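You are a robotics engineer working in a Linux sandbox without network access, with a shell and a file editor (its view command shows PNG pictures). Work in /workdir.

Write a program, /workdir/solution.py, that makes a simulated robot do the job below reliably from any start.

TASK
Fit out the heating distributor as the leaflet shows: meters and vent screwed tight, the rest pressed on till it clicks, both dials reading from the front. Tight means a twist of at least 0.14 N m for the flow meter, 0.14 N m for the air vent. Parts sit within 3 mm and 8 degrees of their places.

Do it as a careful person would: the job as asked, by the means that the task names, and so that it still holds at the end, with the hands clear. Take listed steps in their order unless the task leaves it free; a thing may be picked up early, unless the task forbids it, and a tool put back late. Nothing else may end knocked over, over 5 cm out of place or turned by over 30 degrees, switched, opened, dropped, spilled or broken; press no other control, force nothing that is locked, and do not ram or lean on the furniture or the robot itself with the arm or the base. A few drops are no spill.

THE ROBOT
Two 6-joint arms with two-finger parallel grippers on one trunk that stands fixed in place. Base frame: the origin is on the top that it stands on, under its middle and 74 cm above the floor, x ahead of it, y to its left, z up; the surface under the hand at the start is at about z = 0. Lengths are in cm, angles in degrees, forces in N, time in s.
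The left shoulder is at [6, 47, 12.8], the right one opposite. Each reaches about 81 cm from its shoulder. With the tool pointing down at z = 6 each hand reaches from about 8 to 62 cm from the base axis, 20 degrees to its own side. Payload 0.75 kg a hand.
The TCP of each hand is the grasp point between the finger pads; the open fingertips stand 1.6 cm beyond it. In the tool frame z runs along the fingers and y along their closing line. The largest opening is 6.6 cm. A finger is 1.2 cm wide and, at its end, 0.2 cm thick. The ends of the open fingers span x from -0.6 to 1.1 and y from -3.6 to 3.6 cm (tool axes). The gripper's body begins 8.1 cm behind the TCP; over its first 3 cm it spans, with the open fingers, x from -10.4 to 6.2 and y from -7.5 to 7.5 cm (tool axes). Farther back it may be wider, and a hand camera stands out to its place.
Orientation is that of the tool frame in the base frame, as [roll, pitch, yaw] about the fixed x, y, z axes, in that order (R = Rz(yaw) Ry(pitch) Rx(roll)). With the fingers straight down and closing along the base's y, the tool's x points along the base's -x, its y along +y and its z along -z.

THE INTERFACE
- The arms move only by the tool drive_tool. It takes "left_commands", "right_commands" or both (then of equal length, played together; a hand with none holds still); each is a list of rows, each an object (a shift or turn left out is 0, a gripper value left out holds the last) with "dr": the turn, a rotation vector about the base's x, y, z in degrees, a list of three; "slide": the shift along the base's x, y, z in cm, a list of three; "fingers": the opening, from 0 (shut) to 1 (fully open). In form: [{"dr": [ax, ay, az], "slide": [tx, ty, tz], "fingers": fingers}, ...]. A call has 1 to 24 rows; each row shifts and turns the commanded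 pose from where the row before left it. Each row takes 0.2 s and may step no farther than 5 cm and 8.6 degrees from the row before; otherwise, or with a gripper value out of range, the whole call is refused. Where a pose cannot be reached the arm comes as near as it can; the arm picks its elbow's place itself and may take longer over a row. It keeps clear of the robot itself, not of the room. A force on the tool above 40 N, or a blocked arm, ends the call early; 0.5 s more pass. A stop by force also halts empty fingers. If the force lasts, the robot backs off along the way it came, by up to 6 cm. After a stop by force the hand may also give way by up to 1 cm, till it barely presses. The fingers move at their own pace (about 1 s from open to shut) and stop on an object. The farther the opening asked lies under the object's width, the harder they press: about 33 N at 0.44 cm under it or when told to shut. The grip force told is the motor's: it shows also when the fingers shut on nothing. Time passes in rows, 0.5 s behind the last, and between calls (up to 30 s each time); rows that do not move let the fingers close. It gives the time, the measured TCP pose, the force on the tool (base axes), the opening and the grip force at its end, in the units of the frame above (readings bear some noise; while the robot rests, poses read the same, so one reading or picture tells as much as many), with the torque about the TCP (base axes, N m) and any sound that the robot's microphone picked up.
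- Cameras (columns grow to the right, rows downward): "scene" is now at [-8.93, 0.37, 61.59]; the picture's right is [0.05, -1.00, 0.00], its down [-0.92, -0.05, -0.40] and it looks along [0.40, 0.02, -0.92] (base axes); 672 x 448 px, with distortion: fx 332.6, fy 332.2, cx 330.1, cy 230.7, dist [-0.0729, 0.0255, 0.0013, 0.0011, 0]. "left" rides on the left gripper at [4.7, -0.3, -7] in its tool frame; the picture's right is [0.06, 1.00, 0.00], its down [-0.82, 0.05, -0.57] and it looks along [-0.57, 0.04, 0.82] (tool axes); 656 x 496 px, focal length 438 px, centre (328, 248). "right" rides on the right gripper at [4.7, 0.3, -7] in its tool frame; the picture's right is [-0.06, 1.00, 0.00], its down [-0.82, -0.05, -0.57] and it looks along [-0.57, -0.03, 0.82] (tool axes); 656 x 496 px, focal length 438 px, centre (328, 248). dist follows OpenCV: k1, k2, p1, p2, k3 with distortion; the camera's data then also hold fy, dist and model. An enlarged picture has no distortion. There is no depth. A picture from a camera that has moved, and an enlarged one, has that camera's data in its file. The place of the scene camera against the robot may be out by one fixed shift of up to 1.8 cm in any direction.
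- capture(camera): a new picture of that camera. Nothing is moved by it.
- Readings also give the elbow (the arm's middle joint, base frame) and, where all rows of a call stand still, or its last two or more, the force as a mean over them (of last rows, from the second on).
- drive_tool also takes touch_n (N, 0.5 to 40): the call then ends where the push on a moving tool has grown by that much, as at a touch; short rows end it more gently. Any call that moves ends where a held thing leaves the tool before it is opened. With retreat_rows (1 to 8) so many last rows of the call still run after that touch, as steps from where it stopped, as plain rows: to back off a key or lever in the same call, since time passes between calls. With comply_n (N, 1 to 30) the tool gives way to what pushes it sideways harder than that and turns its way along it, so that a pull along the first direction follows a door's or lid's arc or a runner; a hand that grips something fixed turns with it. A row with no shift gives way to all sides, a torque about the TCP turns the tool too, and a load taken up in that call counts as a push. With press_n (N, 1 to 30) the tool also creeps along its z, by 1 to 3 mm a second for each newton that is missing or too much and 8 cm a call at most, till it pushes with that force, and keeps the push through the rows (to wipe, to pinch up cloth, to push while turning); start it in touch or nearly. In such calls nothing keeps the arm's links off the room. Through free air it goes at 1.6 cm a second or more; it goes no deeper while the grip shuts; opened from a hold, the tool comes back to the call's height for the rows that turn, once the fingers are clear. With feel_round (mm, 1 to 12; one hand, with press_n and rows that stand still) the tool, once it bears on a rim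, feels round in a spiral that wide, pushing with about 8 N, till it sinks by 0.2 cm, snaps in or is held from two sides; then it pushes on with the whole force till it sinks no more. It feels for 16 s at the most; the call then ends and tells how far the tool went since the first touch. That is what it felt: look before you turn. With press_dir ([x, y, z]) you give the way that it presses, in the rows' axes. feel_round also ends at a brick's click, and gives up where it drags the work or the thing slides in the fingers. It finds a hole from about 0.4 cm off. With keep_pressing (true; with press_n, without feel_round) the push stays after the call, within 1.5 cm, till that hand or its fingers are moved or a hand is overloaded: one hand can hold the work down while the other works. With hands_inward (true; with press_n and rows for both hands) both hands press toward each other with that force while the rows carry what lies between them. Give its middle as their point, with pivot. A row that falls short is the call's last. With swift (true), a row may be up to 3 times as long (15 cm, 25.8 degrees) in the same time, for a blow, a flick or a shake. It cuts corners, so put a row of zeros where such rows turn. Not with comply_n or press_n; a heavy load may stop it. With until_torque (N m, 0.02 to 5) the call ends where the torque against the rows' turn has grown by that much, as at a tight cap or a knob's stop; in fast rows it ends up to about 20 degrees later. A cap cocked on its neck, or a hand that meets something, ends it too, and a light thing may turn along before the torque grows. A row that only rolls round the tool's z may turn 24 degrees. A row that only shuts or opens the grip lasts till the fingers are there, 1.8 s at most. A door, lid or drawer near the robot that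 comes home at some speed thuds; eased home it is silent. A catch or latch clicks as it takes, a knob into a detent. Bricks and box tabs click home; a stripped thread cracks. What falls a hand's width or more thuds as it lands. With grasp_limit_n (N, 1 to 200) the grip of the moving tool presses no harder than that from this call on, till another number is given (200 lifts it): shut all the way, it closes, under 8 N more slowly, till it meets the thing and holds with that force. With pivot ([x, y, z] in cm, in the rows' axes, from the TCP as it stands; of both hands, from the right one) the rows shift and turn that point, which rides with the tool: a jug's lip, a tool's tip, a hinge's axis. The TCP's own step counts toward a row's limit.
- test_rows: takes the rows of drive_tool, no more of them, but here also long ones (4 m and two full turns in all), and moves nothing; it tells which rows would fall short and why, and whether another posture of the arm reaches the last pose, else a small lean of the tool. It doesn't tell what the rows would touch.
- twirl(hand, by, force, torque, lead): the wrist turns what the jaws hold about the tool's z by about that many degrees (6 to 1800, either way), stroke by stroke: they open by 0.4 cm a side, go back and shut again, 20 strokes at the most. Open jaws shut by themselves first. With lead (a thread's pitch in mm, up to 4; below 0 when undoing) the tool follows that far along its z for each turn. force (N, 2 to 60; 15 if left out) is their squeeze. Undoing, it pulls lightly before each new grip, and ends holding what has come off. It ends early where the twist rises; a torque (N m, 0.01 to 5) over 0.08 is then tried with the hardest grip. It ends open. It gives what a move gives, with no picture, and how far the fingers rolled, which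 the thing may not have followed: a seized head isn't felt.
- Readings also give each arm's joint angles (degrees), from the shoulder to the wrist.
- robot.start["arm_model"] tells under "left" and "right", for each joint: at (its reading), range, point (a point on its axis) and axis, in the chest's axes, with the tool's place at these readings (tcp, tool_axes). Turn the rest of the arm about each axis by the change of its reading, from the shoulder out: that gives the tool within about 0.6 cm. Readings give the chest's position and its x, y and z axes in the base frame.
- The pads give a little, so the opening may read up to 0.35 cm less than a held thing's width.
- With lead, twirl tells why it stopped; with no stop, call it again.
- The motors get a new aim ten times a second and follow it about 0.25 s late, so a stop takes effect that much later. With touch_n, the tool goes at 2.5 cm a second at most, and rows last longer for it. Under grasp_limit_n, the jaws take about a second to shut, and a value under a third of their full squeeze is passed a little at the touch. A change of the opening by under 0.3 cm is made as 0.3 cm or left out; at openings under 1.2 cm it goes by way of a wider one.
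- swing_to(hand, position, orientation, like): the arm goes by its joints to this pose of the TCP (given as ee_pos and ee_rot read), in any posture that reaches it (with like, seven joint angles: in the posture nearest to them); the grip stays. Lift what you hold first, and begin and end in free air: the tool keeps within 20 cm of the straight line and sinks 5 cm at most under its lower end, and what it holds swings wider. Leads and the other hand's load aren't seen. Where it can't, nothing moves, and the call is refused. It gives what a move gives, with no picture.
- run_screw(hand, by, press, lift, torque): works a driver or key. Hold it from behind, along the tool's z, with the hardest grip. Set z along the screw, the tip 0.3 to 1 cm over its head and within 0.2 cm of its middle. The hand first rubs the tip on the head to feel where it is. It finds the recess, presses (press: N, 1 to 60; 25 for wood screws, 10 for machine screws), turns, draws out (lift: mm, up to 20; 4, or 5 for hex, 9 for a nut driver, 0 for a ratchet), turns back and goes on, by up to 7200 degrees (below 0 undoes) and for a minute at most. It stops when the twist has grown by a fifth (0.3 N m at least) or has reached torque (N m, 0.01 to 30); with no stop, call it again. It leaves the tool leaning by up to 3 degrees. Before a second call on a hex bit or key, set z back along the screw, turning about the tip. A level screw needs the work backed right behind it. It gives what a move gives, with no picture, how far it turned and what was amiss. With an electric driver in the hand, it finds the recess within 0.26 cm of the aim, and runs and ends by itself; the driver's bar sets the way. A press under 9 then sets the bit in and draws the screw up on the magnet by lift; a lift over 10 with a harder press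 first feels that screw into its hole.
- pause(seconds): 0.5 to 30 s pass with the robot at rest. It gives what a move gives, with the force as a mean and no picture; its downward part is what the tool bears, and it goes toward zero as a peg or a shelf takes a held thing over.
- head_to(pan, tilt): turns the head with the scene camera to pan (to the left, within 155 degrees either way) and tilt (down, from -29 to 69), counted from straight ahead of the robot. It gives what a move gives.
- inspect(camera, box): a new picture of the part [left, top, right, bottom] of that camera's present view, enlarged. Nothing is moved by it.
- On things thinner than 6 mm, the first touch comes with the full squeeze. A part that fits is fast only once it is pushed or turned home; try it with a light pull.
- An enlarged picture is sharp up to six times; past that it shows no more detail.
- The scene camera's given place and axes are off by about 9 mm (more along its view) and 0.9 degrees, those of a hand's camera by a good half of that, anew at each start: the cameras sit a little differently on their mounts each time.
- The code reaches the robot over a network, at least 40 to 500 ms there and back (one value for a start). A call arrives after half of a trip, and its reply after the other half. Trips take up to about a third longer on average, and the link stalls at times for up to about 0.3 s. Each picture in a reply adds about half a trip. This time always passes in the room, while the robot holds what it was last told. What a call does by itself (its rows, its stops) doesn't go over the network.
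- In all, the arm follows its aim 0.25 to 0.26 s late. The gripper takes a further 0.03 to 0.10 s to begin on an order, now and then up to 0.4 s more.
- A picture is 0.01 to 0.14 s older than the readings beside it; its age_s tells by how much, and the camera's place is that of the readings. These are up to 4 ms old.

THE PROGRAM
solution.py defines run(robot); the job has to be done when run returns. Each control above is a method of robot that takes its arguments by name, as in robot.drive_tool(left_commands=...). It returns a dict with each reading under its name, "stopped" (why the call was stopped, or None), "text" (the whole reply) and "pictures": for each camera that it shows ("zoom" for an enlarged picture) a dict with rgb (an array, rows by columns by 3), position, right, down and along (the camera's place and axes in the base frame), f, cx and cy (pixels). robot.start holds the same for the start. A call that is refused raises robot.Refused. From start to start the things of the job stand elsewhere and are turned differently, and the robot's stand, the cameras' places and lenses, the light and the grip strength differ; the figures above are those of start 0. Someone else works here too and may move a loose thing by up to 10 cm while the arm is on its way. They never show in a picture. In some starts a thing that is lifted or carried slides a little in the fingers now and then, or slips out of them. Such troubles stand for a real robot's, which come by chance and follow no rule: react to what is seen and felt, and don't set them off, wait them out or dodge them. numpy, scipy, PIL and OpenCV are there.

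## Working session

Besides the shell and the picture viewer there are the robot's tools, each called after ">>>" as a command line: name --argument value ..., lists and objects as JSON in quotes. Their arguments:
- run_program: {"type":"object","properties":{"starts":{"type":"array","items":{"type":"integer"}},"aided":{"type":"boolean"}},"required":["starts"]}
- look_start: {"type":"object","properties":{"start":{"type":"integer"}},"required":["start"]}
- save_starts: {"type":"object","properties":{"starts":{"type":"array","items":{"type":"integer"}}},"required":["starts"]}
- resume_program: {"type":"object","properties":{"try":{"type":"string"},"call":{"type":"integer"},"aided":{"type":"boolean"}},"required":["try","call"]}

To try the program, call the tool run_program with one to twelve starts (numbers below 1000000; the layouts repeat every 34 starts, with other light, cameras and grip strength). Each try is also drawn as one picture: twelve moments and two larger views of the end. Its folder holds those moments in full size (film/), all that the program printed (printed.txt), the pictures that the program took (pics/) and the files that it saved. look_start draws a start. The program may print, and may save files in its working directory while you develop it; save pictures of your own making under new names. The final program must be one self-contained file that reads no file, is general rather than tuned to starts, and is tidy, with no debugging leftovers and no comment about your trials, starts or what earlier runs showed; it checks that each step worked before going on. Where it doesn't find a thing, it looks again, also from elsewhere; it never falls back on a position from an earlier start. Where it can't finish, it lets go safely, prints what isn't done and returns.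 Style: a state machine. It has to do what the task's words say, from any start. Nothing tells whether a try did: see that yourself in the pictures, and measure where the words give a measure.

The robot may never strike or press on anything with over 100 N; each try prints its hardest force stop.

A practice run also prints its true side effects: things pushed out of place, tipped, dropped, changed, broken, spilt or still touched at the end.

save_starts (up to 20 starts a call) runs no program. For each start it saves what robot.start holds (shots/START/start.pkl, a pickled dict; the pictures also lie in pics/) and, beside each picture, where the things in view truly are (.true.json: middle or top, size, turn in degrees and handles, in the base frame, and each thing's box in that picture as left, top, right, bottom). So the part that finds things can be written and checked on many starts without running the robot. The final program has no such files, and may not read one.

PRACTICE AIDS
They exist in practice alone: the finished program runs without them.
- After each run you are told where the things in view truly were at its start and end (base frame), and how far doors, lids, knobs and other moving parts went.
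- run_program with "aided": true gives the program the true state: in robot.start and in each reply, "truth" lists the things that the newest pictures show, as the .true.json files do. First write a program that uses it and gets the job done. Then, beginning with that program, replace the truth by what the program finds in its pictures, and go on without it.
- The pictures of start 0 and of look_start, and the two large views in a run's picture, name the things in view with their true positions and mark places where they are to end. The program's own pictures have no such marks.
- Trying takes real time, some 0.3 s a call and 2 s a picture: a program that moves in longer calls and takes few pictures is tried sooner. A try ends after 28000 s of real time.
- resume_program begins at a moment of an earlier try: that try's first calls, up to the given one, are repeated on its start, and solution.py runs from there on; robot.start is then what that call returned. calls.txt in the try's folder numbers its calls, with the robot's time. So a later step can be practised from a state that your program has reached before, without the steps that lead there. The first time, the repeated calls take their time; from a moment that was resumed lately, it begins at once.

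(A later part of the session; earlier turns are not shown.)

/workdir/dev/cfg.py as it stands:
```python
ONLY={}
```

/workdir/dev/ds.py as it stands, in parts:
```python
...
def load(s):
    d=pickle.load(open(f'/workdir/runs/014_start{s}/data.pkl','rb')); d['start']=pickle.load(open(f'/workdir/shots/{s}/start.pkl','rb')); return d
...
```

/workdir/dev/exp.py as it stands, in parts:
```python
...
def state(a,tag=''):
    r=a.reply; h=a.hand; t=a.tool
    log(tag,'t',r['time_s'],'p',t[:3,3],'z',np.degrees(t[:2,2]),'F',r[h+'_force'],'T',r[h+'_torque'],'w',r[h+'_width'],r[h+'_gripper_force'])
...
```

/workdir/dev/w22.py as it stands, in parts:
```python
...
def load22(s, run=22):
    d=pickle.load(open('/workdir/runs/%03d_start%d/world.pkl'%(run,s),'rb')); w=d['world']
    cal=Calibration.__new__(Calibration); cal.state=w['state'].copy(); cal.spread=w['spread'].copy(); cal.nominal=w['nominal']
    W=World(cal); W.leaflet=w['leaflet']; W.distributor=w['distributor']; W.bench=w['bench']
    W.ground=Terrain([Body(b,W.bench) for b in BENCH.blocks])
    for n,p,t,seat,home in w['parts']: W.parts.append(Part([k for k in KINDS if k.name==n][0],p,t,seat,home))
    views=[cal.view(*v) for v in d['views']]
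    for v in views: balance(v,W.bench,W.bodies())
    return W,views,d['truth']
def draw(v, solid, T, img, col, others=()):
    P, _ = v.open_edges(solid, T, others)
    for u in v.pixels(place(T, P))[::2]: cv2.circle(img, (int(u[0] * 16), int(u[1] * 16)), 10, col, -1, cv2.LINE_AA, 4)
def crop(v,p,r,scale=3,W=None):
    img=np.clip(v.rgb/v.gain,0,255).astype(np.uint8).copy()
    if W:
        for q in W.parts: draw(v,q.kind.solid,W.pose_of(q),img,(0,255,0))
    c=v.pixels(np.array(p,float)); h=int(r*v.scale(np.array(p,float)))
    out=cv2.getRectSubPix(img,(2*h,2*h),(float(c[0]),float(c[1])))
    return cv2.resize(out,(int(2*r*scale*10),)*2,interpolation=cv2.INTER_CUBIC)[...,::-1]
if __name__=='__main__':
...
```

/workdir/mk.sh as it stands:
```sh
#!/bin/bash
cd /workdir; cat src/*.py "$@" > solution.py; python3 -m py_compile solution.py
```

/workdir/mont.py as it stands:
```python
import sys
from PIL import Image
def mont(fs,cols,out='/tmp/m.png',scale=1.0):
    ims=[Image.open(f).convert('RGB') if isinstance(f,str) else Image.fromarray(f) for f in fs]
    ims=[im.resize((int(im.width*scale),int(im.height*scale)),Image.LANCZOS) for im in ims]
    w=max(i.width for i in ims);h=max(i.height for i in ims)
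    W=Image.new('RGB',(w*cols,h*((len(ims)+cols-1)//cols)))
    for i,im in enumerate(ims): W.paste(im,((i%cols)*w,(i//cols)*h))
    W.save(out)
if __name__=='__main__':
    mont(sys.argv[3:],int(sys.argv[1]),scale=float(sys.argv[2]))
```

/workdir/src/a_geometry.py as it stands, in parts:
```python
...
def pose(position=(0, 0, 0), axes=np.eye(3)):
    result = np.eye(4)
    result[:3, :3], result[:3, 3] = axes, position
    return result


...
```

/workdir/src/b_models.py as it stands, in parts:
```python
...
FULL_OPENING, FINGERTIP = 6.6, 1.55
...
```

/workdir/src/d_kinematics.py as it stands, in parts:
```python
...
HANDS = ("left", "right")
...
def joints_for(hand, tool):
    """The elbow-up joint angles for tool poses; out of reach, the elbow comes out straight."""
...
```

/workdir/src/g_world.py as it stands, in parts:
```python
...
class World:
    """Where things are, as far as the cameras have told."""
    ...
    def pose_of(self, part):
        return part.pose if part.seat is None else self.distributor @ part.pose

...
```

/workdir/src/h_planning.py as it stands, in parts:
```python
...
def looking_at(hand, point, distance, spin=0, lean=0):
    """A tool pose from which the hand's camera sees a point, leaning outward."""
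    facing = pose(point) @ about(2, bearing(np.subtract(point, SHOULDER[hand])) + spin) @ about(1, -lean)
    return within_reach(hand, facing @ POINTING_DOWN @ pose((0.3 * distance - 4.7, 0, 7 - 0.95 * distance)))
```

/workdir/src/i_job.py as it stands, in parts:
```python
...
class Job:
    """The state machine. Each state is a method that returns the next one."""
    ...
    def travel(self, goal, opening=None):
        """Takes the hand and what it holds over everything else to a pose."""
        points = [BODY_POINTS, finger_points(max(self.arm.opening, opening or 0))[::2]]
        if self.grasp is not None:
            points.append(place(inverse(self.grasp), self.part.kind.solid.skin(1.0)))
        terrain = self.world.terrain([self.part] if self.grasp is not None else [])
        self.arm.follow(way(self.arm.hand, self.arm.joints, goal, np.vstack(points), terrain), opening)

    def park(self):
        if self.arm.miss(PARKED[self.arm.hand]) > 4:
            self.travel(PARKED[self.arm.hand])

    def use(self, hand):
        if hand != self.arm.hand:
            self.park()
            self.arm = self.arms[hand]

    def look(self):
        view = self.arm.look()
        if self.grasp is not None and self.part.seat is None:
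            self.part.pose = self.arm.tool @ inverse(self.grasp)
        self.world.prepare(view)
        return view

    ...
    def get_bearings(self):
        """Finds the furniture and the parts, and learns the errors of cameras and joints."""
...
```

```bash
cd /workdir/dev && sed -i "s#return W,views,d\['truth'\]#return W,views,json.load(open('/workdir/shots/%d/pics/000_scene.true.json'%s))['things']#" w22.py && python3 w22.py; python3 - <<'E'
import json
for s in range(17):
    T=json.load(open('/workdir/shots/%d/pics/000_scene.true.json'%s))['things']
    print(s,' | '.join('%s(%.0f,%.0f,%.1f)t%d'%(t['name'].split()[-1][:3],*t['centre'],t['tilt']) for t in T if t['name'] in('actuator head','flow meter','air vent') and (t['tilt']>3 or t['name']=='actuator head' or t['centre'][0]<38)))
E
```

```text
0 [4, 1, 4, 4, 4, 1, 1] [42.0, -1.6, 3.2] 90 43.0 leaflet [52.4  4.4] -1.3 bench [30.9  5. ] -1.3 a1 in leaflet [-10.3  -6.2   3.2]
0 met(42,24,2.4)t90 | hea(42,-2,3.2)t90 | hea(31,-26,3.2)t90
1 hea(50,-10,2.6)t180 | hea(53,-35,2.0)t90
2 met(42,40,1.2)t90 | met(42,12,2.4)t90 | hea(43,-8,3.2)t90 | hea(34,-42,3.2)t90
3 hea(46,-16,3.2)t90 | hea(31,-43,3.2)t90
4 hea(52,-18,2.0)t90 | hea(51,-23,2.0)t90
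5 met(43,16,2.4)t90 | hea(44,-12,3.2)t90 | hea(36,-35,3.2)t90
6 met(42,41,1.2)t90 | hea(34,-28,3.8)t0 | hea(50,-41,2.0)t91
7 met(42,11,2.4)t90 | hea(30,-24,3.2)t90 | hea(36,-38,3.2)t90
8 met(42,10,2.4)t90 | hea(51,-17,2.0)t90 | hea(50,-29,2.0)t90
9 hea(44,-4,3.2)t90 | hea(35,-37,3.2)t90
10 met(43,10,2.4)t90 | hea(46,-13,3.2)t90 | hea(34,-31,3.2)t90
11 met(43,6,2.4)t90 | hea(47,-26,3.2)t92 | hea(31,-32,3.2)t90
12 hea(51,-24,2.0)t90 | hea(26,-44,3.2)t90 | hea(24,-32,3.2)t90
13 hea(45,-19,3.2)t90 | hea(36,-38,3.2)t90
14 met(39,43,1.2)t90 | met(42,13,2.4)t90 | hea(45,-9,3.2)t90 | hea(36,-44,3.2)t90
15 met(43,12,2.4)t90 | hea(43,-12,3.2)t90 | hea(36,-44,3.2)t90
16 met(42,41,1.7)t110 | hea(46,-19,3.2)t90 | hea(32,-37,3.2)t90Traceback (most recent call last):
  File "/workdir/dev/w22.py", line 28, in <module>
    im=crop(views[0],a['centre'],9,2,W); cv2.putText(im,str(s),(5,22),0,0.8,(0,255,255),2); ims.append(im)
                                         ~~~~~~~~~~~^^^^^^^^^^^^^^^^^^^^^^^^^^^^^^^^^^^^^^
cv2.error: OpenCV(4.12.0) :-1: error: (-5:Bad argument) in function 'putText'
> Overload resolution failed:
>  - Layout of the output array img is incompatible with cv::Mat
>  - Expected Ptr<cv::UMat> for argument 'img'
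```

```bash
cd /workdir/dev && sed -i "s#interpolation=cv2.INTER_CUBIC)\[...,::-1\]#interpolation=cv2.INTER_CUBIC)[...,::-1].copy()#" w22.py && python3 w22.py
```

```text
0 [4, 1, 4, 4, 4, 1, 1] [42.0, -1.6, 3.2] 90 43.0 leaflet [52.4  4.4] -1.3 bench [30.9  5. ] -1.3 a1 in leaflet [-10.3  -6.2   3.2]
1 [4, 1, 4, 4, 3, 1, 1] [50.3, -10.4, 2.6] 180 30.0 leaflet [53.2  4. ] -1.4 bench [33.2  4.5] -1.4 a1 in leaflet [ -2.6 -14.5   2.6]
4 [4, 1, 4, 4, 4, 1, 1] [51.6, -17.5, 2.0] 90 25.0 leaflet [52.8  5.6] 0.1 bench [32.7  5. ] 0.1 a1 in leaflet [ -1.2 -23.1   2. ]
5 [4, 1, 4, 4, 4, 1, 1] [44.5, -12.5, 3.2] 90 68.0 leaflet [52.4  1.2] -1.3 bench [31.6  4.9] -1.3 a1 in leaflet [ -7.6 -13.9   3.2]
8 [4, 1, 4, 4, 3, 1, 1] [50.8, -17.4, 2.0] 90 1.0 leaflet [52.  -5.2] -0.0 bench [32.  -5.2] -0.0 a1 in leaflet [ -1.2 -12.2   2. ]
10 [3, 1, 4, 4, 3, 1, 1] [45.6, -13.2, 3.2] 90 75.0 leaflet [53.2 -5.2] 1.9 bench [33. -5.] 0.4 a1 in leaflet [-7.9 -7.7  3.2]
12 [4, 1, 4, 4, 4, 1, 1] [50.6, -23.6, 2.0] 90 0.0 leaflet [53.2 -5.6] -1.5 bench [32.6 -5.3] -0.0 a1 in leaflet [ -2.1 -18.1   2. ]
```

View /tmp/m.png

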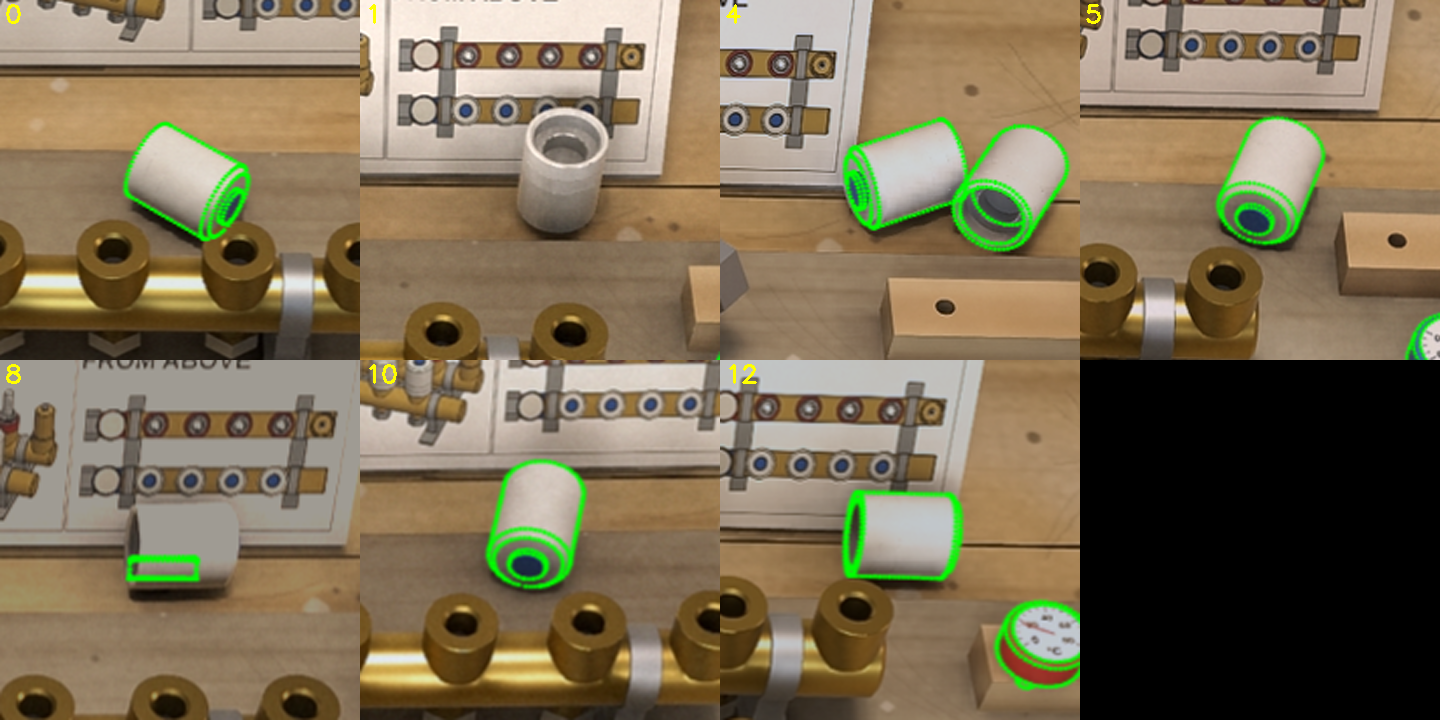

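```bash
cd /workdir/dev && cat > /tmp/a.py <<'E'
import sys; sys.path.insert(0,'/workdir/dev')
from w22 import *
ims=[]
for s in (10,8):
    W,views,truth=load22(s); v=views[0]
    img=np.clip(v.rgb/v.gain,0,255).astype(np.uint8).copy()
    for q in W.parts: draw(v,q.kind.solid,W.pose_of(q),img,(0,255,0))
    print(img.shape); ims.append(cv2.resize(img[60:760,:,::-1],(1500,560),interpolation=cv2.INTER_AREA))
cv2.imwrite('/tmp/m.png',np.vstack(ims))
E
python3 /tmp/a.py
```

```text
(861, 1915, 3)
(861, 1915, 3)
```

View /tmp/m.png

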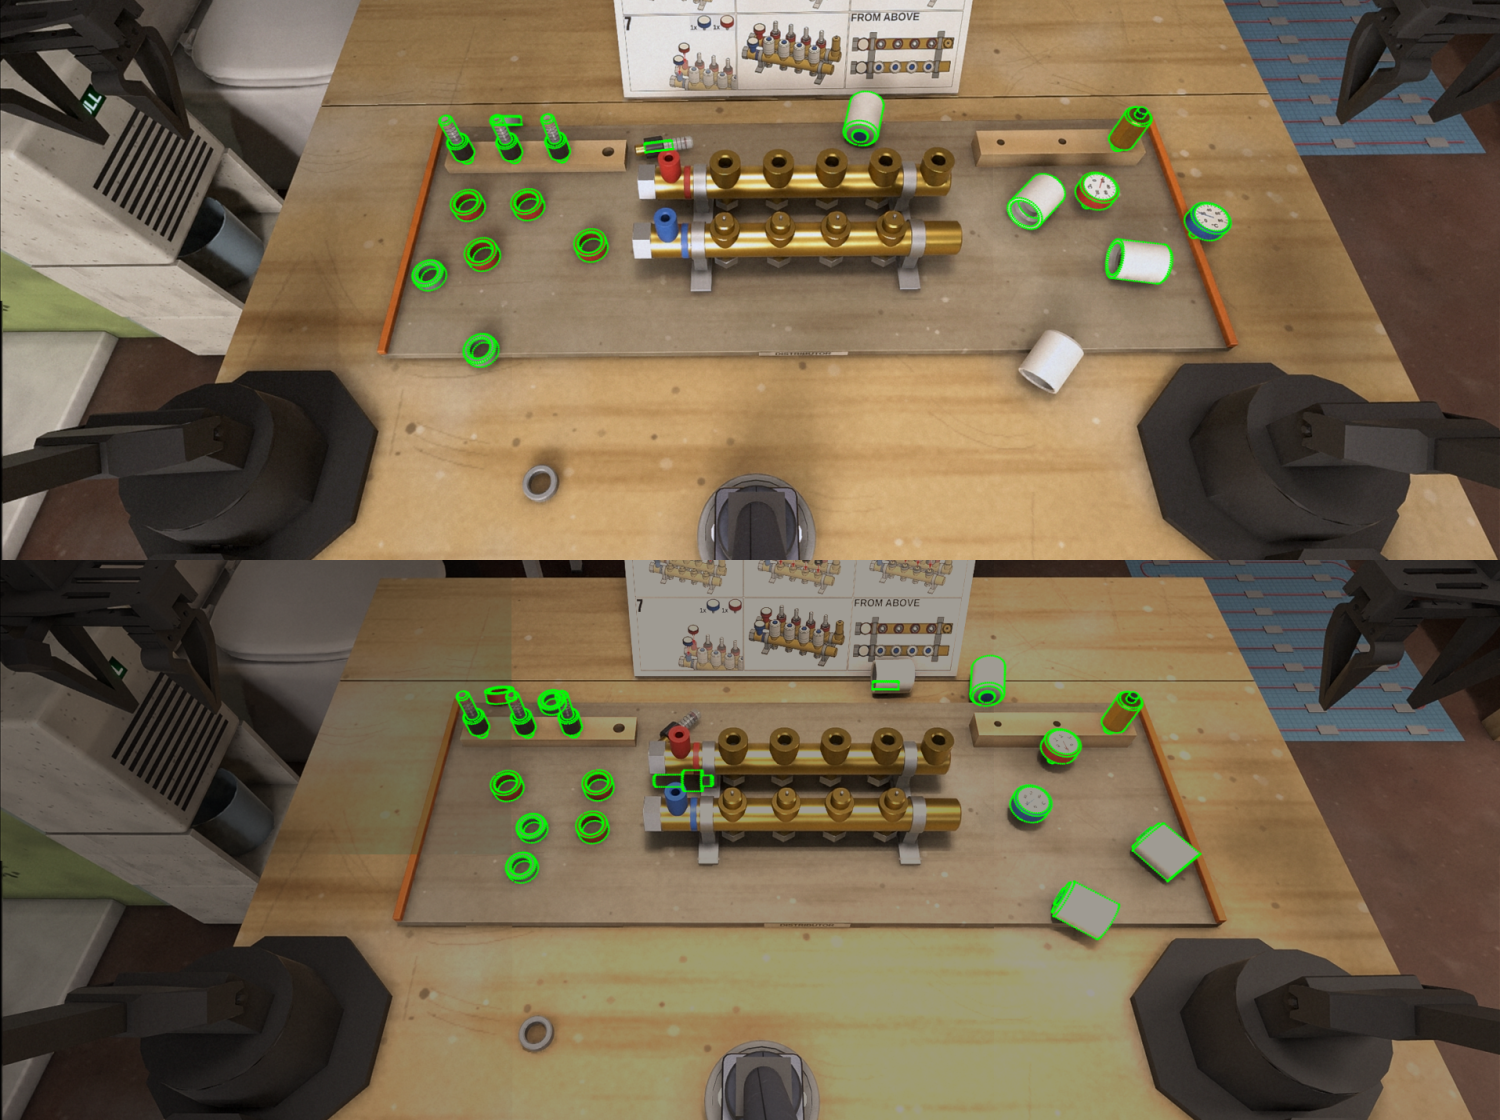

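```bash
cd /workdir && cat > dev/x7.py <<'E'


def freeze(W):
    return dict(state=W.calibration.state.copy(), spread=W.calibration.spread.copy(), nominal=W.calibration.nominal, leaflet=W.leaflet, distributor=W.distributor, bench=W.bench,
                parts=[(p.kind.name, p.pose, p.trust, p.seat, p.home) for p in W.parts])
def run(robot):
    import pickle
    J[0] = job = Job(Spy(robot)); views = []; truths = []
    orig = job.calibration.view
    def view(picture, name, told, opening=None):
        views.append((dict(picture, rgb=np.clip(picture['rgb'], 0, 255).astype(np.uint8)), name, told, opening)); truths.append(job.robot.truth); return orig(picture, name, told, opening)
    job.calibration.view = view
    World.survey = lambda *a, **k: None
    job.get_bearings()
    for hand, side in zip(HANDS[::-1], (-1, 1)):
        job.use(hand)
        for x, y, spin, lean in ((46, 44, 0, 0), (47, 26, 0, 0), (43, 7, 0, 0), (24, 8, 0, 0), (12, 22, 0, 0), (28, 32, 0, 0), (30, 30, 160, 25), (46, 8, 160, 30), (48, 24, 160, 30), (47, 44, 160, 25)):
            job.travel(looking_at(hand, (x, side * y, 1), 30, side * spin, lean), FULL_OPENING); job.look()
    job.park()
    pickle.dump(dict(world=freeze(job.world), views=views, truths=truths, truth=robot.start.get('truth')), open('world.pkl', 'wb'))
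E
grep -n "def within_reach" -A22 src/d_kinematics.py; cat > /tmp/a.py <<'E'
import sys; sys.path.insert(0,'/workdir/dev')
from lib import *
for x, y, spin, lean in ((46, 44, 0, 0), (47, 26, 0, 0), (43, 7, 0, 0), (24, 8, 0, 0), (12, 22, 0, 0), (28, 32, 0, 0), (30, 30, 160, 25), (46, 8, 160, 30), (48, 24, 160, 30), (47, 44, 160, 25)):
    T=looking_at('right',(x,-y,1),30,-spin,lean); C=T@pose((4.7,0,-7)); d=T[:3,:3]@np.array([-.57,0,.82])
    print(x,y,T[:3,3],joints_for('right',T),C[:3,3],d,C[:3,3]+d*(1-C[2,3])/d[2])
E
python3 /tmp/a.py
```

```text
45:def within_reach(hand, tool):
46-    """A tool pose, leaned outward about its TCP if the wrist can't get there otherwise."""
47-    out = tool[:3, 3] - SHOULDER[hand]
48-    widest = (out @ out + HAND_LENGTH ** 2 - WRIST_REACH ** 2) / (2 * length(out) * HAND_LENGTH)
49-    excess = angle(tool[:3, 2], out) - np.degrees(np.arccos(np.clip(widest, -1, 1)))
50-    return nudged(tool, np.r_[0, 0, 0, unit(np.cross(tool[:3, 2], out)) * max(excess, 0)])
51-
52-
53-def joints_toward(hand, tool):
54-    """Joint angles for a tool pose, or for one near it that the arm can take up."""
55-    return np.clip(joints_for(hand, within_reach(hand, tool)), JOINT_LOW, JOINT_HIGH)
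56-
57-
58-def straight(hand, start, goal):
59-    """Joint angles that lead the tool along a straight line."""
60-    twist = twist_to(start, goal)
61-    count = int(max(length(twist[:3]) / 2, length(twist[3:]) / 7)) + 1
62-    return [joints_toward(hand, nudged(start, twist * (k + 1) / count)) for k in range(count)]
63-
64-
65-def jacobian(hand, joints):
66-    """The tool's twist per degree of each joint."""
67-    tools = tool_at(hand, joints + np.vstack([np.zeros(6), np.eye(6) * 0.01]))
46 44 [ 41.71 -44.32  22.5 ] [ 4.29 -0.27 90.95 -0.   89.32  0.  ] [ 37.03 -44.67  29.5 ] [ 0.57  0.04 -0.82] [ 56.78 -43.19   1.  ]
47 26 [ 43.17 -27.96  22.5 ] [27.12 11.47 75.76  0.   92.78  0.  ] [ 38.99 -30.1   29.5 ] [ 0.51  0.26 -0.82] [ 56.62 -21.07   1.  ]
43 7 [ 40.08 -10.16  22.5 ] [ 47.23  32.56  42.78   0.   104.66  -0.  ] [ 36.89 -13.61  29.5 ] [ 0.39  0.42 -0.82] [50.34  0.94  1.  ]
24 8 [ 22.2 -11.9  22.5] [65.22  5.21 84.15 -0.   90.64  0.  ] [ 20.23 -16.17  29.5 ] [ 0.24  0.52 -0.82] [28.53  1.82  1.  ]
12 22 [ 11.   -26.18  22.5 ] [ 76.5  -27.54 116.93   0.    90.6   -0.  ] [  9.9  -30.75  29.5 ] [ 0.13  0.55 -0.82] [ 14.52 -11.49   1.  ]
28 32 [ 24.45 -34.42  22.5 ] [ 34.29 -25.76 115.64   0.    90.12  -0.  ] [ 20.56 -37.07  29.5 ] [ 0.47  0.32 -0.82] [ 36.93 -25.91   1.  ]
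30 30 [ 37.39 -19.32  18.67] [ 43.72  29.85  58.42  -5.43 116.19 167.07] [ 41.5  -13.39  23.03] [-0.49 -0.71 -0.5 ] [ 19.96 -44.51   1.  ]
46 8 [52.28  5.04 17.47] [ 50.98  52.13  26.47 -10.53  61.23 162.56] [49.39  6.08 25.32] [ 0.34 -0.14 -0.93] [58.15  2.48  1.  ]
48 24 [ 57.55 -13.13  17.47] [ 36.48  48.37  26.47  -9.86  86.67 162.9 ] [57.72 -9.77 25.2 ] [-0.03 -0.41 -0.91] [ 56.91 -20.63   1.  ]
47 44 [ 58.84 -38.68  18.67] [ 11.63  45.93  26.47  -7.66 109.91 163.54] [ 63.2  -35.75  25.27] [-0.53 -0.35 -0.77] [ 46.62 -46.8    1.  ]
```

```bash
cd /workdir && sed -i 's/160, 25)/160, -15)/g; s/(46, 8, 160, 30)/(47, 9, 160, -35)/; s/(48, 24, 160, 30)/(49, 24, 160, -25)/' dev/x7.py /tmp/a.py && python3 /tmp/a.py | tail -4 && ./mk.sh dev/hook.py dev/x7.py
```

```text
30 30 [ 29.2  -31.16  22.88] [ 29.78 -23.8  114.72   6.61  75.58 153.58] [ 30.75 -28.92  30.86] [-0.19 -0.28 -0.94] [ 24.63 -37.76   1.  ]
47 9 [ 42.98 -16.84  21.08] [ 32.18   3.76  95.65  21.9   51.62 140.1 ] [ 42.9  -16.98  29.51] [ 0.  0. -1.] [ 42.95 -16.9    1.  ]
49 24 [ 45.54 -27.86  22.3 ] [ 20.76   0.75  93.68  12.53  63.63 149.21] [ 46.41 -26.9   30.63] [-0.11 -0.13 -0.98] [ 42.99 -30.71   1.  ]
47 44 [ 45.71 -44.58  22.88] [  0.5   -1.8   93.33   6.19  74.77 155.4 ] [ 48.2  -43.46  30.86] [-0.31 -0.14 -0.94] [ 38.39 -47.87   1.  ]
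```

```bash
cd /workdir && sed -i 's/(47, 9, 160, -35)/(48, 9, 160, -22)/; s/(49, 24, 160, -25)/(49, 24, 160, -12)/; s/160, -15)/160, 0)/g' dev/x7.py /tmp/a.py && python3 /tmp/a.py | tail -4 && ./mk.sh dev/hook.py dev/x7.py
```

```text
30 30 [ 32.45 -26.46  22.5 ] [ 37.83  -4.67  96.04  -0.    88.63 162.52] [ 35.12 -22.6   29.5 ] [-0.32 -0.47 -0.82] [ 23.85 -38.89   1.  ]
48 9 [ 46.1  -12.6   22.55] [ 37.21  20.4   65.35   9.44  74.33 154.11] [ 46.91 -11.06  30.8 ] [-0.1  -0.2  -0.97] [ 43.75 -17.05   1.  ]
49 24 [ 48.82 -24.2   22.92] [ 26.2   17.67  66.82   4.48  84.37 158.06] [ 50.92 -21.86  30.75] [-0.26 -0.29 -0.92] [ 42.57 -31.17   1.  ]
47 44 [ 50.92 -42.24  22.5 ] [  6.05  18.89  64.96  -0.    96.15 161.87] [ 55.21 -40.31  29.5 ] [-0.52 -0.23 -0.82] [ 37.14 -48.43   1.  ]
```

>>> run_program --starts '[35,38,42,44,46,41,45,47,48,50]' --aided true

```text
start 35: the program ran to its end; ended at 124 s after 69 calls; force stops 0; side effects: none; picture: runs/023_start35/film.png
truly, at the start (base frame, cm): heating distributor middle [31.5, 5.6, 5.5], turned -90.0 degrees; flow meter middle [42.0, 43.5, 4.8], turned -90.0 degrees; flow meter middle [42.0, 37.9, 4.8], turned -90.0 degrees; flow meter middle [42.0, 32.3, 4.8], turned -90.0 degrees; flow meter middle [42.0, 26.7, 4.8], turned -90.0 degrees; air vent middle [42.0, -32.2, 5.2], turned -90.0 degrees; lock collar middle [34.3, 28.6, 1.9], turned -94.0 degrees; lock collar middle [48.8, 42.9, 1.2], turned -47.0 degrees; lock collar middle [48.8, 30.4, 1.2], turned -18.0 degrees; lock collar middle [35.9, 44.9, 1.9], turned 69.0 degrees; adaptor ring middle [32.4, 34.1, 1.8], turned 13.0 degrees; adaptor ring middle [28.9, 27.3, 1.8], turned 3.0 degrees; adaptor ring middle [12.7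, 35.2, 0.6], turned 75.0 degrees; adaptor ring middle [19.7, 43.1, 1.8], turned -130.0 degrees; actuator head middle [50.3, -10.4, 2.6], turned 30.0 degrees; actuator head middle [53.1, -35.4, 2.0], turned 4.0 degrees
truly, at the end (base frame, cm): heating distributor middle [31.5, 5.6, 5.5], turned -90.0 degrees; flow meter middle [42.0, 43.5, 4.8], turned -90.0 degrees; flow meter middle [42.0, 37.9, 4.8], turned -90.0 degrees; flow meter middle [42.0, 32.3, 4.8], turned -90.0 degrees; flow meter middle [42.0, 26.7, 4.8], turned -90.0 degrees; air vent middle [42.0, -32.2, 5.2], turned -90.0 degrees; lock collar middle [34.3, 28.6, 1.9], turned -94.0 degrees; lock collar middle [48.8, 42.9, 1.2], turned -47.0 degrees; lock collar middle [48.8, 30.4, 1.2], turned -18.0 degrees; lock collar middle [35.9, 44.9, 1.9], turned 69.0 degrees; adaptor ring middle [32.4, 34.1, 1.8], turned 13.0 degrees; adaptor ring middle [28.9, 27.3, 1.8], turned 3.0 degrees; adaptor ring middle [12.7, 35.2, 0.6], turned 75.0 degrees; adaptor ring middle [19.7, 43.1, 1.8], turned -130.0 degrees; actuator head middle [50.3, -10.4, 2.6], turned 30.0 degrees; actuator head middle [53.1, -35.4, 2.0], turned 4.0 degrees

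start 38: the program ran to its end; ended at 105 s after 69 calls; force stops 0; side effects: none; picture: runs/023_start38/film.png
truly, at the start (base frame, cm): heating distributor middle [32.3, 5.9, 5.5], turned 139.0 degrees; flow meter middle [42.0, 43.5, 4.8], turned -90.0 degrees; flow meter middle [42.0, 37.9, 4.8], turned -90.0 degrees; flow meter middle [42.0, 32.3, 4.8], turned -90.0 degrees; flow meter middle [42.0, 26.7, 4.8], turned -90.0 degrees; air vent middle [42.0, -32.2, 5.2], turned -90.0 degrees; lock collar middle [48.0, 45.7, 1.5], turned -178.0 degrees; lock collar middle [35.3, 35.3, 1.9], turned -90.0 degrees; lock collar middle [29.6, 42.2, 1.9], turned 69.0 degrees; lock collar middle [48.1, 35.6, 1.4], turned 41.0 degrees; adaptor ring middle [28.7, 35.3, 1.8], turned -90.0 degrees; adaptor ring middle [33.5, 27.9, 1.8], turned 83.0 degrees; adaptor ring middle [23.0, 36.2, 1.8], turned -121.0 degrees; adaptor ring middle [3.9, 28.9, 0.6], turned -14.0 degrees; actuator head middle [51.6, -17.5, 2.0], turned 25.0 degrees; actuator head middle [51.1, -23.0, 2.0], turned 59.0 degrees
truly, at the end (base frame, cm): heating distributor middle [32.3, 5.9, 5.5], turned 139.0 degrees; flow meter middle [42.0, 43.5, 4.8], turned -90.0 degrees; flow meter middle [42.0, 37.9, 4.8], turned -90.0 degrees; flow meter middle [42.0, 32.3, 4.8], turned -90.0 degrees; flow meter middle [42.0, 26.7, 4.8], turned -90.0 degrees; air vent middle [42.0, -32.2, 5.2], turned -90.0 degrees; lock collar middle [48.0, 45.7, 1.5], turned -178.0 degrees; lock collar middle [35.3, 35.3, 1.9], turned -90.0 degrees; lock collar middle [29.6, 42.2, 1.9], turned 69.0 degrees; lock collar middle [48.1, 35.6, 1.4], turned 41.0 degrees; adaptor ring middle [28.7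, 35.3, 1.8], turned -90.0 degrees; adaptor ring middle [33.5, 27.9, 1.8], turned 83.0 degrees; adaptor ring middle [23.0, 36.2, 1.8], turned -121.0 degrees; adaptor ring middle [3.9, 28.9, 0.6], turned -14.0 degrees; actuator head middle [51.6, -17.5, 2.0], turned 25.0 degrees; actuator head middle [51.1, -23.0, 2.0], turned 59.0 degrees

start 42: the program ran to its end; ended at 102 s after 69 calls; force stops 0; side effects: none; picture: runs/023_start42/film.png
truly, at the start (base frame, cm): heating distributor middle [31.5, -4.4, 5.5], turned -90.0 degrees; flow meter middle [42.0, 33.5, 4.8], turned -90.0 degrees; flow meter middle [42.0, 27.9, 4.8], turned -90.0 degrees; flow meter middle [42.0, 22.3, 4.8], turned -90.0 degrees; flow meter middle [42.0, 9.5, 2.4], turned -130.0 degrees; air vent middle [42.0, -42.2, 5.2], turned -90.0 degrees; lock collar middle [48.3, 32.6, 1.4], turned 68.0 degrees; lock collar middle [34.3, 18.5, 1.9], turned 157.0 degrees; lock collar middle [34.2, 29.0, 1.9], turned 5.0 degrees; lock collar middle [28.7, 18.5, 1.9], turned -90.0 degrees; adaptor ring middle [28.7, 25.3, 1.8], turned -90.0 degrees; adaptor ring middle [46.8, 25.7, 1.8], turned -117.0 degrees; adaptor ring middle [23.8, 25.6, 1.8], turned -81.0 degrees; adaptor ring middle [6.5, 21.6, 0.6], turned 127.0 degrees; actuator head middle [50.8, -17.4, 2.0], turned 1.0 degrees; actuator head middle [49.8, -29.1, 2.0], turned 79.0 degrees
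truly, at the end (base frame, cm): heating distributor middle [31.5, -4.4, 5.5], turned -90.0 degrees; flow meter middle [42.0, 33.5, 4.8], turned -90.0 degrees; flow meter middle [42.0, 27.9, 4.8], turned -90.0 degrees; flow meter middle [42.0, 22.3, 4.8], turned -90.0 degrees; flow meter middle [42.0, 9.5, 2.4], turned -130.0 degrees; air vent middle [42.0, -42.2, 5.2], turned -90.0 degrees; lock collar middle [48.3, 32.6, 1.4], turned 68.0 degrees; lock collar middle [34.3, 18.5, 1.9], turned 157.0 degrees; lock collar middle [34.2, 29.0, 1.9], turned 5.0 degrees; lock collar middle [28.7, 18.5, 1.9], turned -90.0 degrees; adaptor ring middle [28.7, 25.3, 1.8], turned -90.0 degrees; adaptor ring middle [46.8, 25.7, 1.8], turned -117.0 degrees; adaptor ring middle [23.8, 25.6, 1.8], turned -81.0 degrees; adaptor ring middle [6.5, 21.6, 0.6], turned 127.0 degrees; actuator head middle [50.8, -17.4, 2.0], turned 1.0 degrees; actuator head middle [49.8, -29.1, 2.0], turned 79.0 degrees

start 44: the program ran to its end; ended at 107 s after 69 calls; force stops 0; side effects: none; picture: runs/023_start44/film.png
truly, at the start (base frame, cm): heating distributor middle [31.5, -4.4, 5.5], turned -90.0 degrees; flow meter middle [42.0, 33.5, 4.8], turned -90.0 degrees; flow meter middle [42.0, 27.9, 4.8], turned -90.0 degrees; flow meter middle [42.0, 22.3, 4.8], turned -90.0 degrees; flow meter middle [42.9, 10.3, 2.4], turned -170.0 degrees; air vent middle [42.0, -42.2, 5.2], turned -90.0 degrees; lock collar middle [28.9, 29.3, 1.9], turned -177.0 degrees; lock collar middle [35.3, 25.3, 1.9], turned -90.0 degrees; lock collar middle [35.3, 32.1, 1.9], turned -90.0 degrees; lock collar middle [29.9, 17.6, 1.9], turned 110.0 degrees; adaptor ring middle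 [26.5, 34.6, 1.8], turned -131.0 degrees; adaptor ring middle [47.8, 29.7, 1.5], turned 78.0 degrees; adaptor ring middle [17.9, 27.5, 1.8], turned 9.0 degrees; adaptor ring middle [5.1, 20.0, 0.6], turned 15.0 degrees; actuator head middle [45.6, -13.2, 3.2], turned 75.0 degrees; actuator head middle [34.2, -31.1, 3.2], turned -135.0 degrees
truly, at the end (base frame, cm): heating distributor middle [31.5, -4.4, 5.5], turned -90.0 degrees; flow meter middle [42.0, 33.5, 4.8], turned -90.0 degrees; flow meter middle [42.0, 27.9, 4.8], turned -90.0 degrees; flow meter middle [42.0, 22.3, 4.8], turned -90.0 degrees; flow meter middle [42.9, 10.3, 2.4], turned -170.0 degrees; air vent middle [42.0, -42.2, 5.2], turned -90.0 degrees; lock collar middle [28.9, 29.3, 1.9], turned -177.0 degrees; lock collar middle [35.3, 25.3, 1.9], turned -90.0 degrees; lock collar middle [35.3, 32.1, 1.9], turned -90.0 degrees; lock collar middle [29.9, 17.6, 1.9], turned 110.0 degrees; adaptor ring middle [26.5, 34.6, 1.8], turned -131.0 degrees; adaptor ring middle [47.8, 29.7, 1.5], turned 78.0 degrees; adaptor ring middle [17.9, 27.5, 1.8], turned 9.0 degrees; adaptor ring middle [5.1, 20.0, 0.6], turned 15.0 degrees; actuator head middle [45.6, -13.2, 3.2], turned 75.0 degrees; actuator head middle [34.2, -31.1, 3.2], turned -135.0 degrees

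start 46: the program ran to its end; ended at 111 s after 69 calls; force stops 0; side effects: none; picture: runs/023_start46/film.png
truly, at the start (base frame, cm): heating distributor middle [36.1, -3.5, 5.5], turned -91.0 degrees; flow meter middle [42.0, 33.5, 4.8], turned -90.0 degrees; flow meter middle [42.0, 27.9, 4.8], turned -90.0 degrees; flow meter middle [42.0, 22.3, 4.8], turned -90.0 degrees; flow meter middle [42.0, 16.7, 4.8], turned -90.0 degrees; air vent middle [42.0, -42.2, 5.2], turned -90.0 degrees; lock collar middle [35.8, 21.9, 1.9], turned 145.0 degrees; lock collar middle [47.9, 21.3, 1.5], turned -136.0 degrees; lock collar middle [48.2, 27.7, 1.4], turned -92.0 degrees; lock collar middle [28.7, 18.5, 1.9], turned -90.0 degrees; adaptor ring middle [36.7, 35.0, 1.8], turned -89.0 degrees; adaptor ring middle [29.1, 24.0, 1.8], turned 5.0 degrees; adaptor ring middle [21.3, 35.0, 1.8], turned 119.0 degrees; adaptor ring middle [16.3, 21.1, 1.1], turned -157.0 degrees; actuator head middle [50.6, -23.6, 2.0], turned 0.0 degrees; actuator head middle [26.3, -44.4, 3.2], turned 84.0 degrees
truly, at the end (base frame, cm): heating distributor middle [36.1, -3.5, 5.5], turned -91.0 degrees; flow meter middle [42.0, 33.5, 4.8], turned -90.0 degrees; flow meter middle [42.0, 27.9, 4.8], turned -90.0 degrees; flow meter middle [42.0, 22.3, 4.8], turned -90.0 degrees; flow meter middle [42.0, 16.7, 4.8], turned -90.0 degrees; air vent middle [42.0, -42.2, 5.2], turned -90.0 degrees; lock collar middle [35.8, 21.9, 1.9], turned 145.0 degrees; lock collar middle [47.9, 21.3, 1.5], turned -136.0 degrees; lock collar middle [48.2, 27.7, 1.4], turned -92.0 degrees; lock collar middle [28.7, 18.5, 1.9], turned -90.0 degrees; adaptor ring middle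 [36.7, 35.0, 1.8], turned -89.0 degrees; adaptor ring middle [29.1, 24.0, 1.8], turned 5.0 degrees; adaptor ring middle [21.3, 35.0, 1.8], turned 119.0 degrees; adaptor ring middle [16.3, 21.1, 1.1], turned -157.0 degrees; actuator head middle [50.6, -23.6, 2.0], turned 0.0 degrees; actuator head middle [26.3, -44.4, 3.2], turned 84.0 degrees

start 41: the program ran to its end; ended at 123 s after 69 calls; force stops 0; side effects: none; picture: runs/023_start41/film.png
truly, at the start (base frame, cm): heating distributor middle [33.2, -6.0, 5.5], turned -14.0 degrees; flow meter middle [42.0, 33.5, 4.8], turned -90.0 degrees; flow meter middle [42.0, 27.9, 4.8], turned -90.0 degrees; flow meter middle [42.0, 22.3, 4.8], turned -90.0 degrees; flow meter middle [41.9, 10.7, 2.4], turned -6.0 degrees; air vent middle [42.0, -42.2, 5.2], turned -90.0 degrees; lock collar middle [35.3, 18.5, 1.9], turned -90.0 degrees; lock collar middle [37.2, 27.8, 1.9], turned 54.0 degrees; lock collar middle [46.5, 24.2, 1.9], turned 90.0 degrees; lock collar middle [27.8, 14.7, 1.9], turned -122.0 degrees; adaptor ring middle [28.1, 28.2, 1.8], turned 133.0 degrees; adaptor ring middle [31.6, 35.6, 1.8], turned -152.0 degrees; adaptor ring middle [13.1, 24.8, 0.6], turned 119.0 degrees; adaptor ring middle [20.6, 28.7, 1.8], turned -17.0 degrees; actuator head middle [29.9, -24.3, 3.2], turned 5.0 degrees; actuator head middle [35.9, -37.6, 3.2], turned -3.0 degrees
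truly, at the end (base frame, cm): heating distributor middle [33.2, -6.0, 5.5], turned -14.0 degrees; flow meter middle [42.0, 33.5, 4.8], turned -90.0 degrees; flow meter middle [42.0, 27.9, 4.8], turned -90.0 degrees; flow meter middle [42.0, 22.3, 4.8], turned -90.0 degrees; flow meter middle [41.9, 10.7, 2.4], turned -6.0 degrees; air vent middle [42.0, -42.2, 5.2], turned -90.0 degrees; lock collar middle [35.3, 18.5, 1.9], turned -90.0 degrees; lock collar middle [37.2, 27.8, 1.9], turned 54.0 degrees; lock collar middle [46.5, 24.2, 1.9], turned 90.0 degrees; lock collar middle [27.8, 14.7, 1.9], turned -122.0 degrees; adaptor ring middle [28.1, 28.2, 1.8], turned 133.0 degrees; adaptor ring middle [31.6, 35.6, 1.8], turned -152.0 degrees; adaptor ring middle [13.1, 24.8, 0.6], turned 119.0 degrees; adaptor ring middle [20.6, 28.7, 1.8], turned -17.0 degrees; actuator head middle [29.9, -24.3, 3.2], turned 5.0 degrees; actuator head middle [35.9, -37.6, 3.2], turned -3.0 degrees

start 45: the program ran to its end; ended at 106 s after 69 calls; force stops 0; side effects: none; picture: runs/023_start45/film.png
truly, at the start (base frame, cm): heating distributor middle [31.5, -4.4, 5.5], turned -90.0 degrees; flow meter middle [42.0, 33.5, 4.8], turned -90.0 degrees; flow meter middle [42.0, 27.9, 4.8], turned -90.0 degrees; flow meter middle [42.0, 22.3, 4.8], turned -90.0 degrees; flow meter middle [43.2, 5.5, 2.4], turned 178.0 degrees; air vent middle [42.0, -42.2, 5.2], turned -90.0 degrees; lock collar middle [34.0, 19.0, 1.9], turned 174.0 degrees; lock collar middle [46.5, 30.4, 1.9], turned 10.0 degrees; lock collar middle [31.4, 31.4, 1.9], turned -98.0 degrees; lock collar middle [28.7, 18.5, 1.9], turned -90.0 degrees; adaptor ring middle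 [26.1, 27.8, 1.8], turned -151.0 degrees; adaptor ring middle [48.1, 35.7, 1.3], turned -7.0 degrees; adaptor ring middle [16.8, 32.4, 1.3], turned 47.0 degrees; adaptor ring middle [18.1, 21.7, 1.8], turned -1.0 degrees; actuator head middle [46.8, -26.3, 3.2], turned -63.0 degrees; actuator head middle [30.7, -31.7, 3.2], turned 159.0 degrees
truly, at the end (base frame, cm): heating distributor middle [31.5, -4.4, 5.5], turned -90.0 degrees; flow meter middle [42.0, 33.5, 4.8], turned -90.0 degrees; flow meter middle [42.0, 27.9, 4.8], turned -90.0 degrees; flow meter middle [42.0, 22.3, 4.8], turned -90.0 degrees; flow meter middle [43.2, 5.5, 2.4], turned 178.0 degrees; air vent middle [42.0, -42.2, 5.2], turned -90.0 degrees; lock collar middle [34.0, 19.0, 1.9], turned 174.0 degrees; lock collar middle [46.5, 30.4, 1.9], turned 10.0 degrees; lock collar middle [31.4, 31.4, 1.9], turned -98.0 degrees; lock collar middle [28.7, 18.5, 1.9], turned -90.0 degrees; adaptor ring middle [26.1, 27.8, 1.8], turned -151.0 degrees; adaptor ring middle [48.1, 35.7, 1.3], turned -7.0 degrees; adaptor ring middle [16.8, 32.4, 1.3], turned 47.0 degrees; adaptor ring middle [18.1, 21.7, 1.8], turned -1.0 degrees; actuator head middle [46.8, -26.3, 3.2], turned -63.0 degrees; actuator head middle [30.7, -31.7, 3.2], turned 159.0 degrees

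start 47: the program ran to its end; ended at 101 s after 69 calls; force stops 0; side effects: none; picture: runs/023_start47/film.png
truly, at the start (base frame, cm): heating distributor middle [31.5, -4.4, 5.5], turned -90.0 degrees; flow meter middle [42.0, 33.5, 4.8], turned -90.0 degrees; flow meter middle [42.0, 27.9, 4.8], turned -90.0 degrees; flow meter middle [42.0, 22.3, 4.8], turned -90.0 degrees; flow meter middle [42.0, 16.7, 4.8], turned -90.0 degrees; air vent middle [42.0, -42.2, 5.2], turned -90.0 degrees; lock collar middle [48.1, 21.2, 1.4], turned 123.0 degrees; lock collar middle [48.3, 31.5, 1.4], turned 44.0 degrees; lock collar middle [35.8, 20.8, 1.9], turned 2.0 degrees; lock collar middle [28.2, 24.0, 1.9], turned 43.0 degrees; adaptor ring middle [30.1, 31.8, 1.8], turned -100.0 degrees; adaptor ring middle [35.9, 27.1, 1.8], turned -24.0 degrees; adaptor ring middle [20.1, 19.6, 1.8], turned -15.0 degrees; adaptor ring middle [23.8, 33.5, 1.8], turned -113.0 degrees; actuator head middle [45.2, -19.1, 3.2], turned 44.0 degrees; actuator head middle [35.8, -38.0, 3.2], turned -178.0 degrees
truly, at the end (base frame, cm): heating distributor middle [31.5, -4.4, 5.5], turned -90.0 degrees; flow meter middle [42.0, 33.5, 4.8], turned -90.0 degrees; flow meter middle [42.0, 27.9, 4.8], turned -90.0 degrees; flow meter middle [42.0, 22.3, 4.8], turned -90.0 degrees; flow meter middle [42.0, 16.7, 4.8], turned -90.0 degrees; air vent middle [42.0, -42.2, 5.2], turned -90.0 degrees; lock collar middle [48.1, 21.2, 1.4], turned 123.0 degrees; lock collar middle [48.3, 31.5, 1.4], turned 44.0 degrees; lock collar middle [35.8, 20.8, 1.9], turned 2.0 degrees; lock collar middle [28.2, 24.0, 1.9], turned 43.0 degrees; adaptor ring middle [30.1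, 31.8, 1.8], turned -100.0 degrees; adaptor ring middle [35.9, 27.1, 1.8], turned -24.0 degrees; adaptor ring middle [20.1, 19.6, 1.8], turned -15.0 degrees; adaptor ring middle [23.8, 33.5, 1.8], turned -113.0 degrees; actuator head middle [45.2, -19.1, 3.2], turned 44.0 degrees; actuator head middle [35.8, -38.0, 3.2], turned -178.0 degrees

start 48: the program ran to its end; ended at 108 s after 69 calls; force stops 0; side effects: none; picture: runs/023_start48/film.png
truly, at the start (base frame, cm): heating distributor middle [31.5, -4.4, 5.5], turned -90.0 degrees; flow meter middle [38.8, 43.0, 1.2], turned -74.0 degrees; flow meter middle [42.0, 27.9, 4.8], turned -90.0 degrees; flow meter middle [42.0, 22.3, 4.8], turned -90.0 degrees; flow meter middle [42.0, 13.1, 2.4], turned 66.0 degrees; air vent middle [42.0, -42.2, 5.2], turned -90.0 degrees; lock collar middle [34.3, 19.4, 1.9], turned 151.0 degrees; lock collar middle [48.0, 18.5, 1.5], turned 43.0 degrees; lock collar middle [27.0, 33.8, 1.9], turned -45.0 degrees; lock collar middle [28.7, 18.5, 1.9], turned -90.0 degrees; adaptor ring middle [27.2, 27.8, 1.8], turned -111.0 degrees; adaptor ring middle [47.9, 25.6, 1.4], turned 113.0 degrees; adaptor ring middle [12.4, 21.2, 0.6], turned 133.0 degrees; adaptor ring middle [20.4, 30.4, 1.8], turned -127.0 degrees; actuator head middle [45.2, -8.7, 3.2], turned -6.0 degrees; actuator head middle [35.5, -43.7, 3.2], turned 150.0 degrees
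truly, at the end (base frame, cm): heating distributor middle [31.5, -4.4, 5.5], turned -90.0 degrees; flow meter middle [38.8, 43.0, 1.2], turned -74.0 degrees; flow meter middle [42.0, 27.9, 4.8], turned -90.0 degrees; flow meter middle [42.0, 22.3, 4.8], turned -90.0 degrees; flow meter middle [42.0, 13.1, 2.4], turned 66.0 degrees; air vent middle [42.0, -42.2, 5.2], turned -90.0 degrees; lock collar middle [34.3, 19.4, 1.9], turned 151.0 degrees; lock collar middle [48.0, 18.5, 1.5], turned 43.0 degrees; lock collar middle [27.0, 33.8, 1.9], turned -45.0 degrees; lock collar middle [28.7, 18.5, 1.9], turned -90.0 degrees; adaptor ring middle [27.2, 27.8, 1.8], turned -111.0 degrees; adaptor ring middle [47.9, 25.6, 1.4], turned 113.0 degrees; adaptor ring middle [12.4, 21.2, 0.6], turned 133.0 degrees; adaptor ring middle [20.4, 30.4, 1.8], turned -127.0 degrees; actuator head middle [45.2, -8.7, 3.2], turned -6.0 degrees; actuator head middle [35.5, -43.7, 3.2], turned 150.0 degrees

start 50: the program ran to its end; ended at 141 s after 69 calls; force stops 0; side effects: none; picture: runs/023_start50/film.png
truly, at the start (base frame, cm): heating distributor middle [31.5, -4.4, 5.5], turned -90.0 degrees; flow meter middle [42.2, 40.6, 1.7], turned -27.0 degrees; flow meter middle [42.0, 27.9, 4.8], turned -90.0 degrees; flow meter middle [42.0, 22.3, 4.8], turned -90.0 degrees; flow meter middle [42.0, 16.7, 4.8], turned -90.0 degrees; air vent middle [42.0, -42.2, 5.2], turned -90.0 degrees; lock collar middle [36.4, 22.1, 1.9], turned 10.0 degrees; lock collar middle [48.0, 21.3, 1.5], turned 114.0 degrees; lock collar middle [47.8, 31.7, 1.6], turned -27.0 degrees; lock collar middle [33.8, 29.8, 1.9], turned 153.0 degrees; adaptor ring middle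 [28.7, 25.3, 1.8], turned -90.0 degrees; adaptor ring middle [28.7, 19.7, 1.8], turned -2.0 degrees; adaptor ring middle [11.7, 21.1, 0.6], turned -32.0 degrees; adaptor ring middle [17.8, 33.9, 1.8], turned 9.0 degrees; actuator head middle [45.9, -18.9, 3.2], turned 35.0 degrees; actuator head middle [32.3, -36.7, 3.2], turned -170.0 degrees
truly, at the end (base frame, cm): heating distributor middle [31.5, -4.4, 5.5], turned -90.0 degrees; flow meter middle [42.2, 40.6, 1.7], turned -27.0 degrees; flow meter middle [42.0, 27.9, 4.8], turned -90.0 degrees; flow meter middle [42.0, 22.3, 4.8], turned -90.0 degrees; flow meter middle [42.0, 16.7, 4.8], turned -90.0 degrees; air vent middle [42.0, -42.2, 5.2], turned -90.0 degrees; lock collar middle [36.4, 22.1, 1.9], turned 10.0 degrees; lock collar middle [48.0, 21.3, 1.5], turned 114.0 degrees; lock collar middle [47.8, 31.7, 1.6], turned -27.0 degrees; lock collar middle [33.8, 29.8, 1.9], turned 153.0 degrees; adaptor ring middle [28.7, 25.3, 1.8], turned -90.0 degrees; adaptor ring middle [28.7, 19.7, 1.8], turned -2.0 degrees; adaptor ring middle [11.7, 21.1, 0.6], turned -32.0 degrees; adaptor ring middle [17.8, 33.9, 1.8], turned 9.0 degrees; actuator head middle [45.9, -18.9, 3.2], turned 35.0 degrees; actuator head middle [32.3, -36.7, 3.2], turned -170.0 degrees
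```

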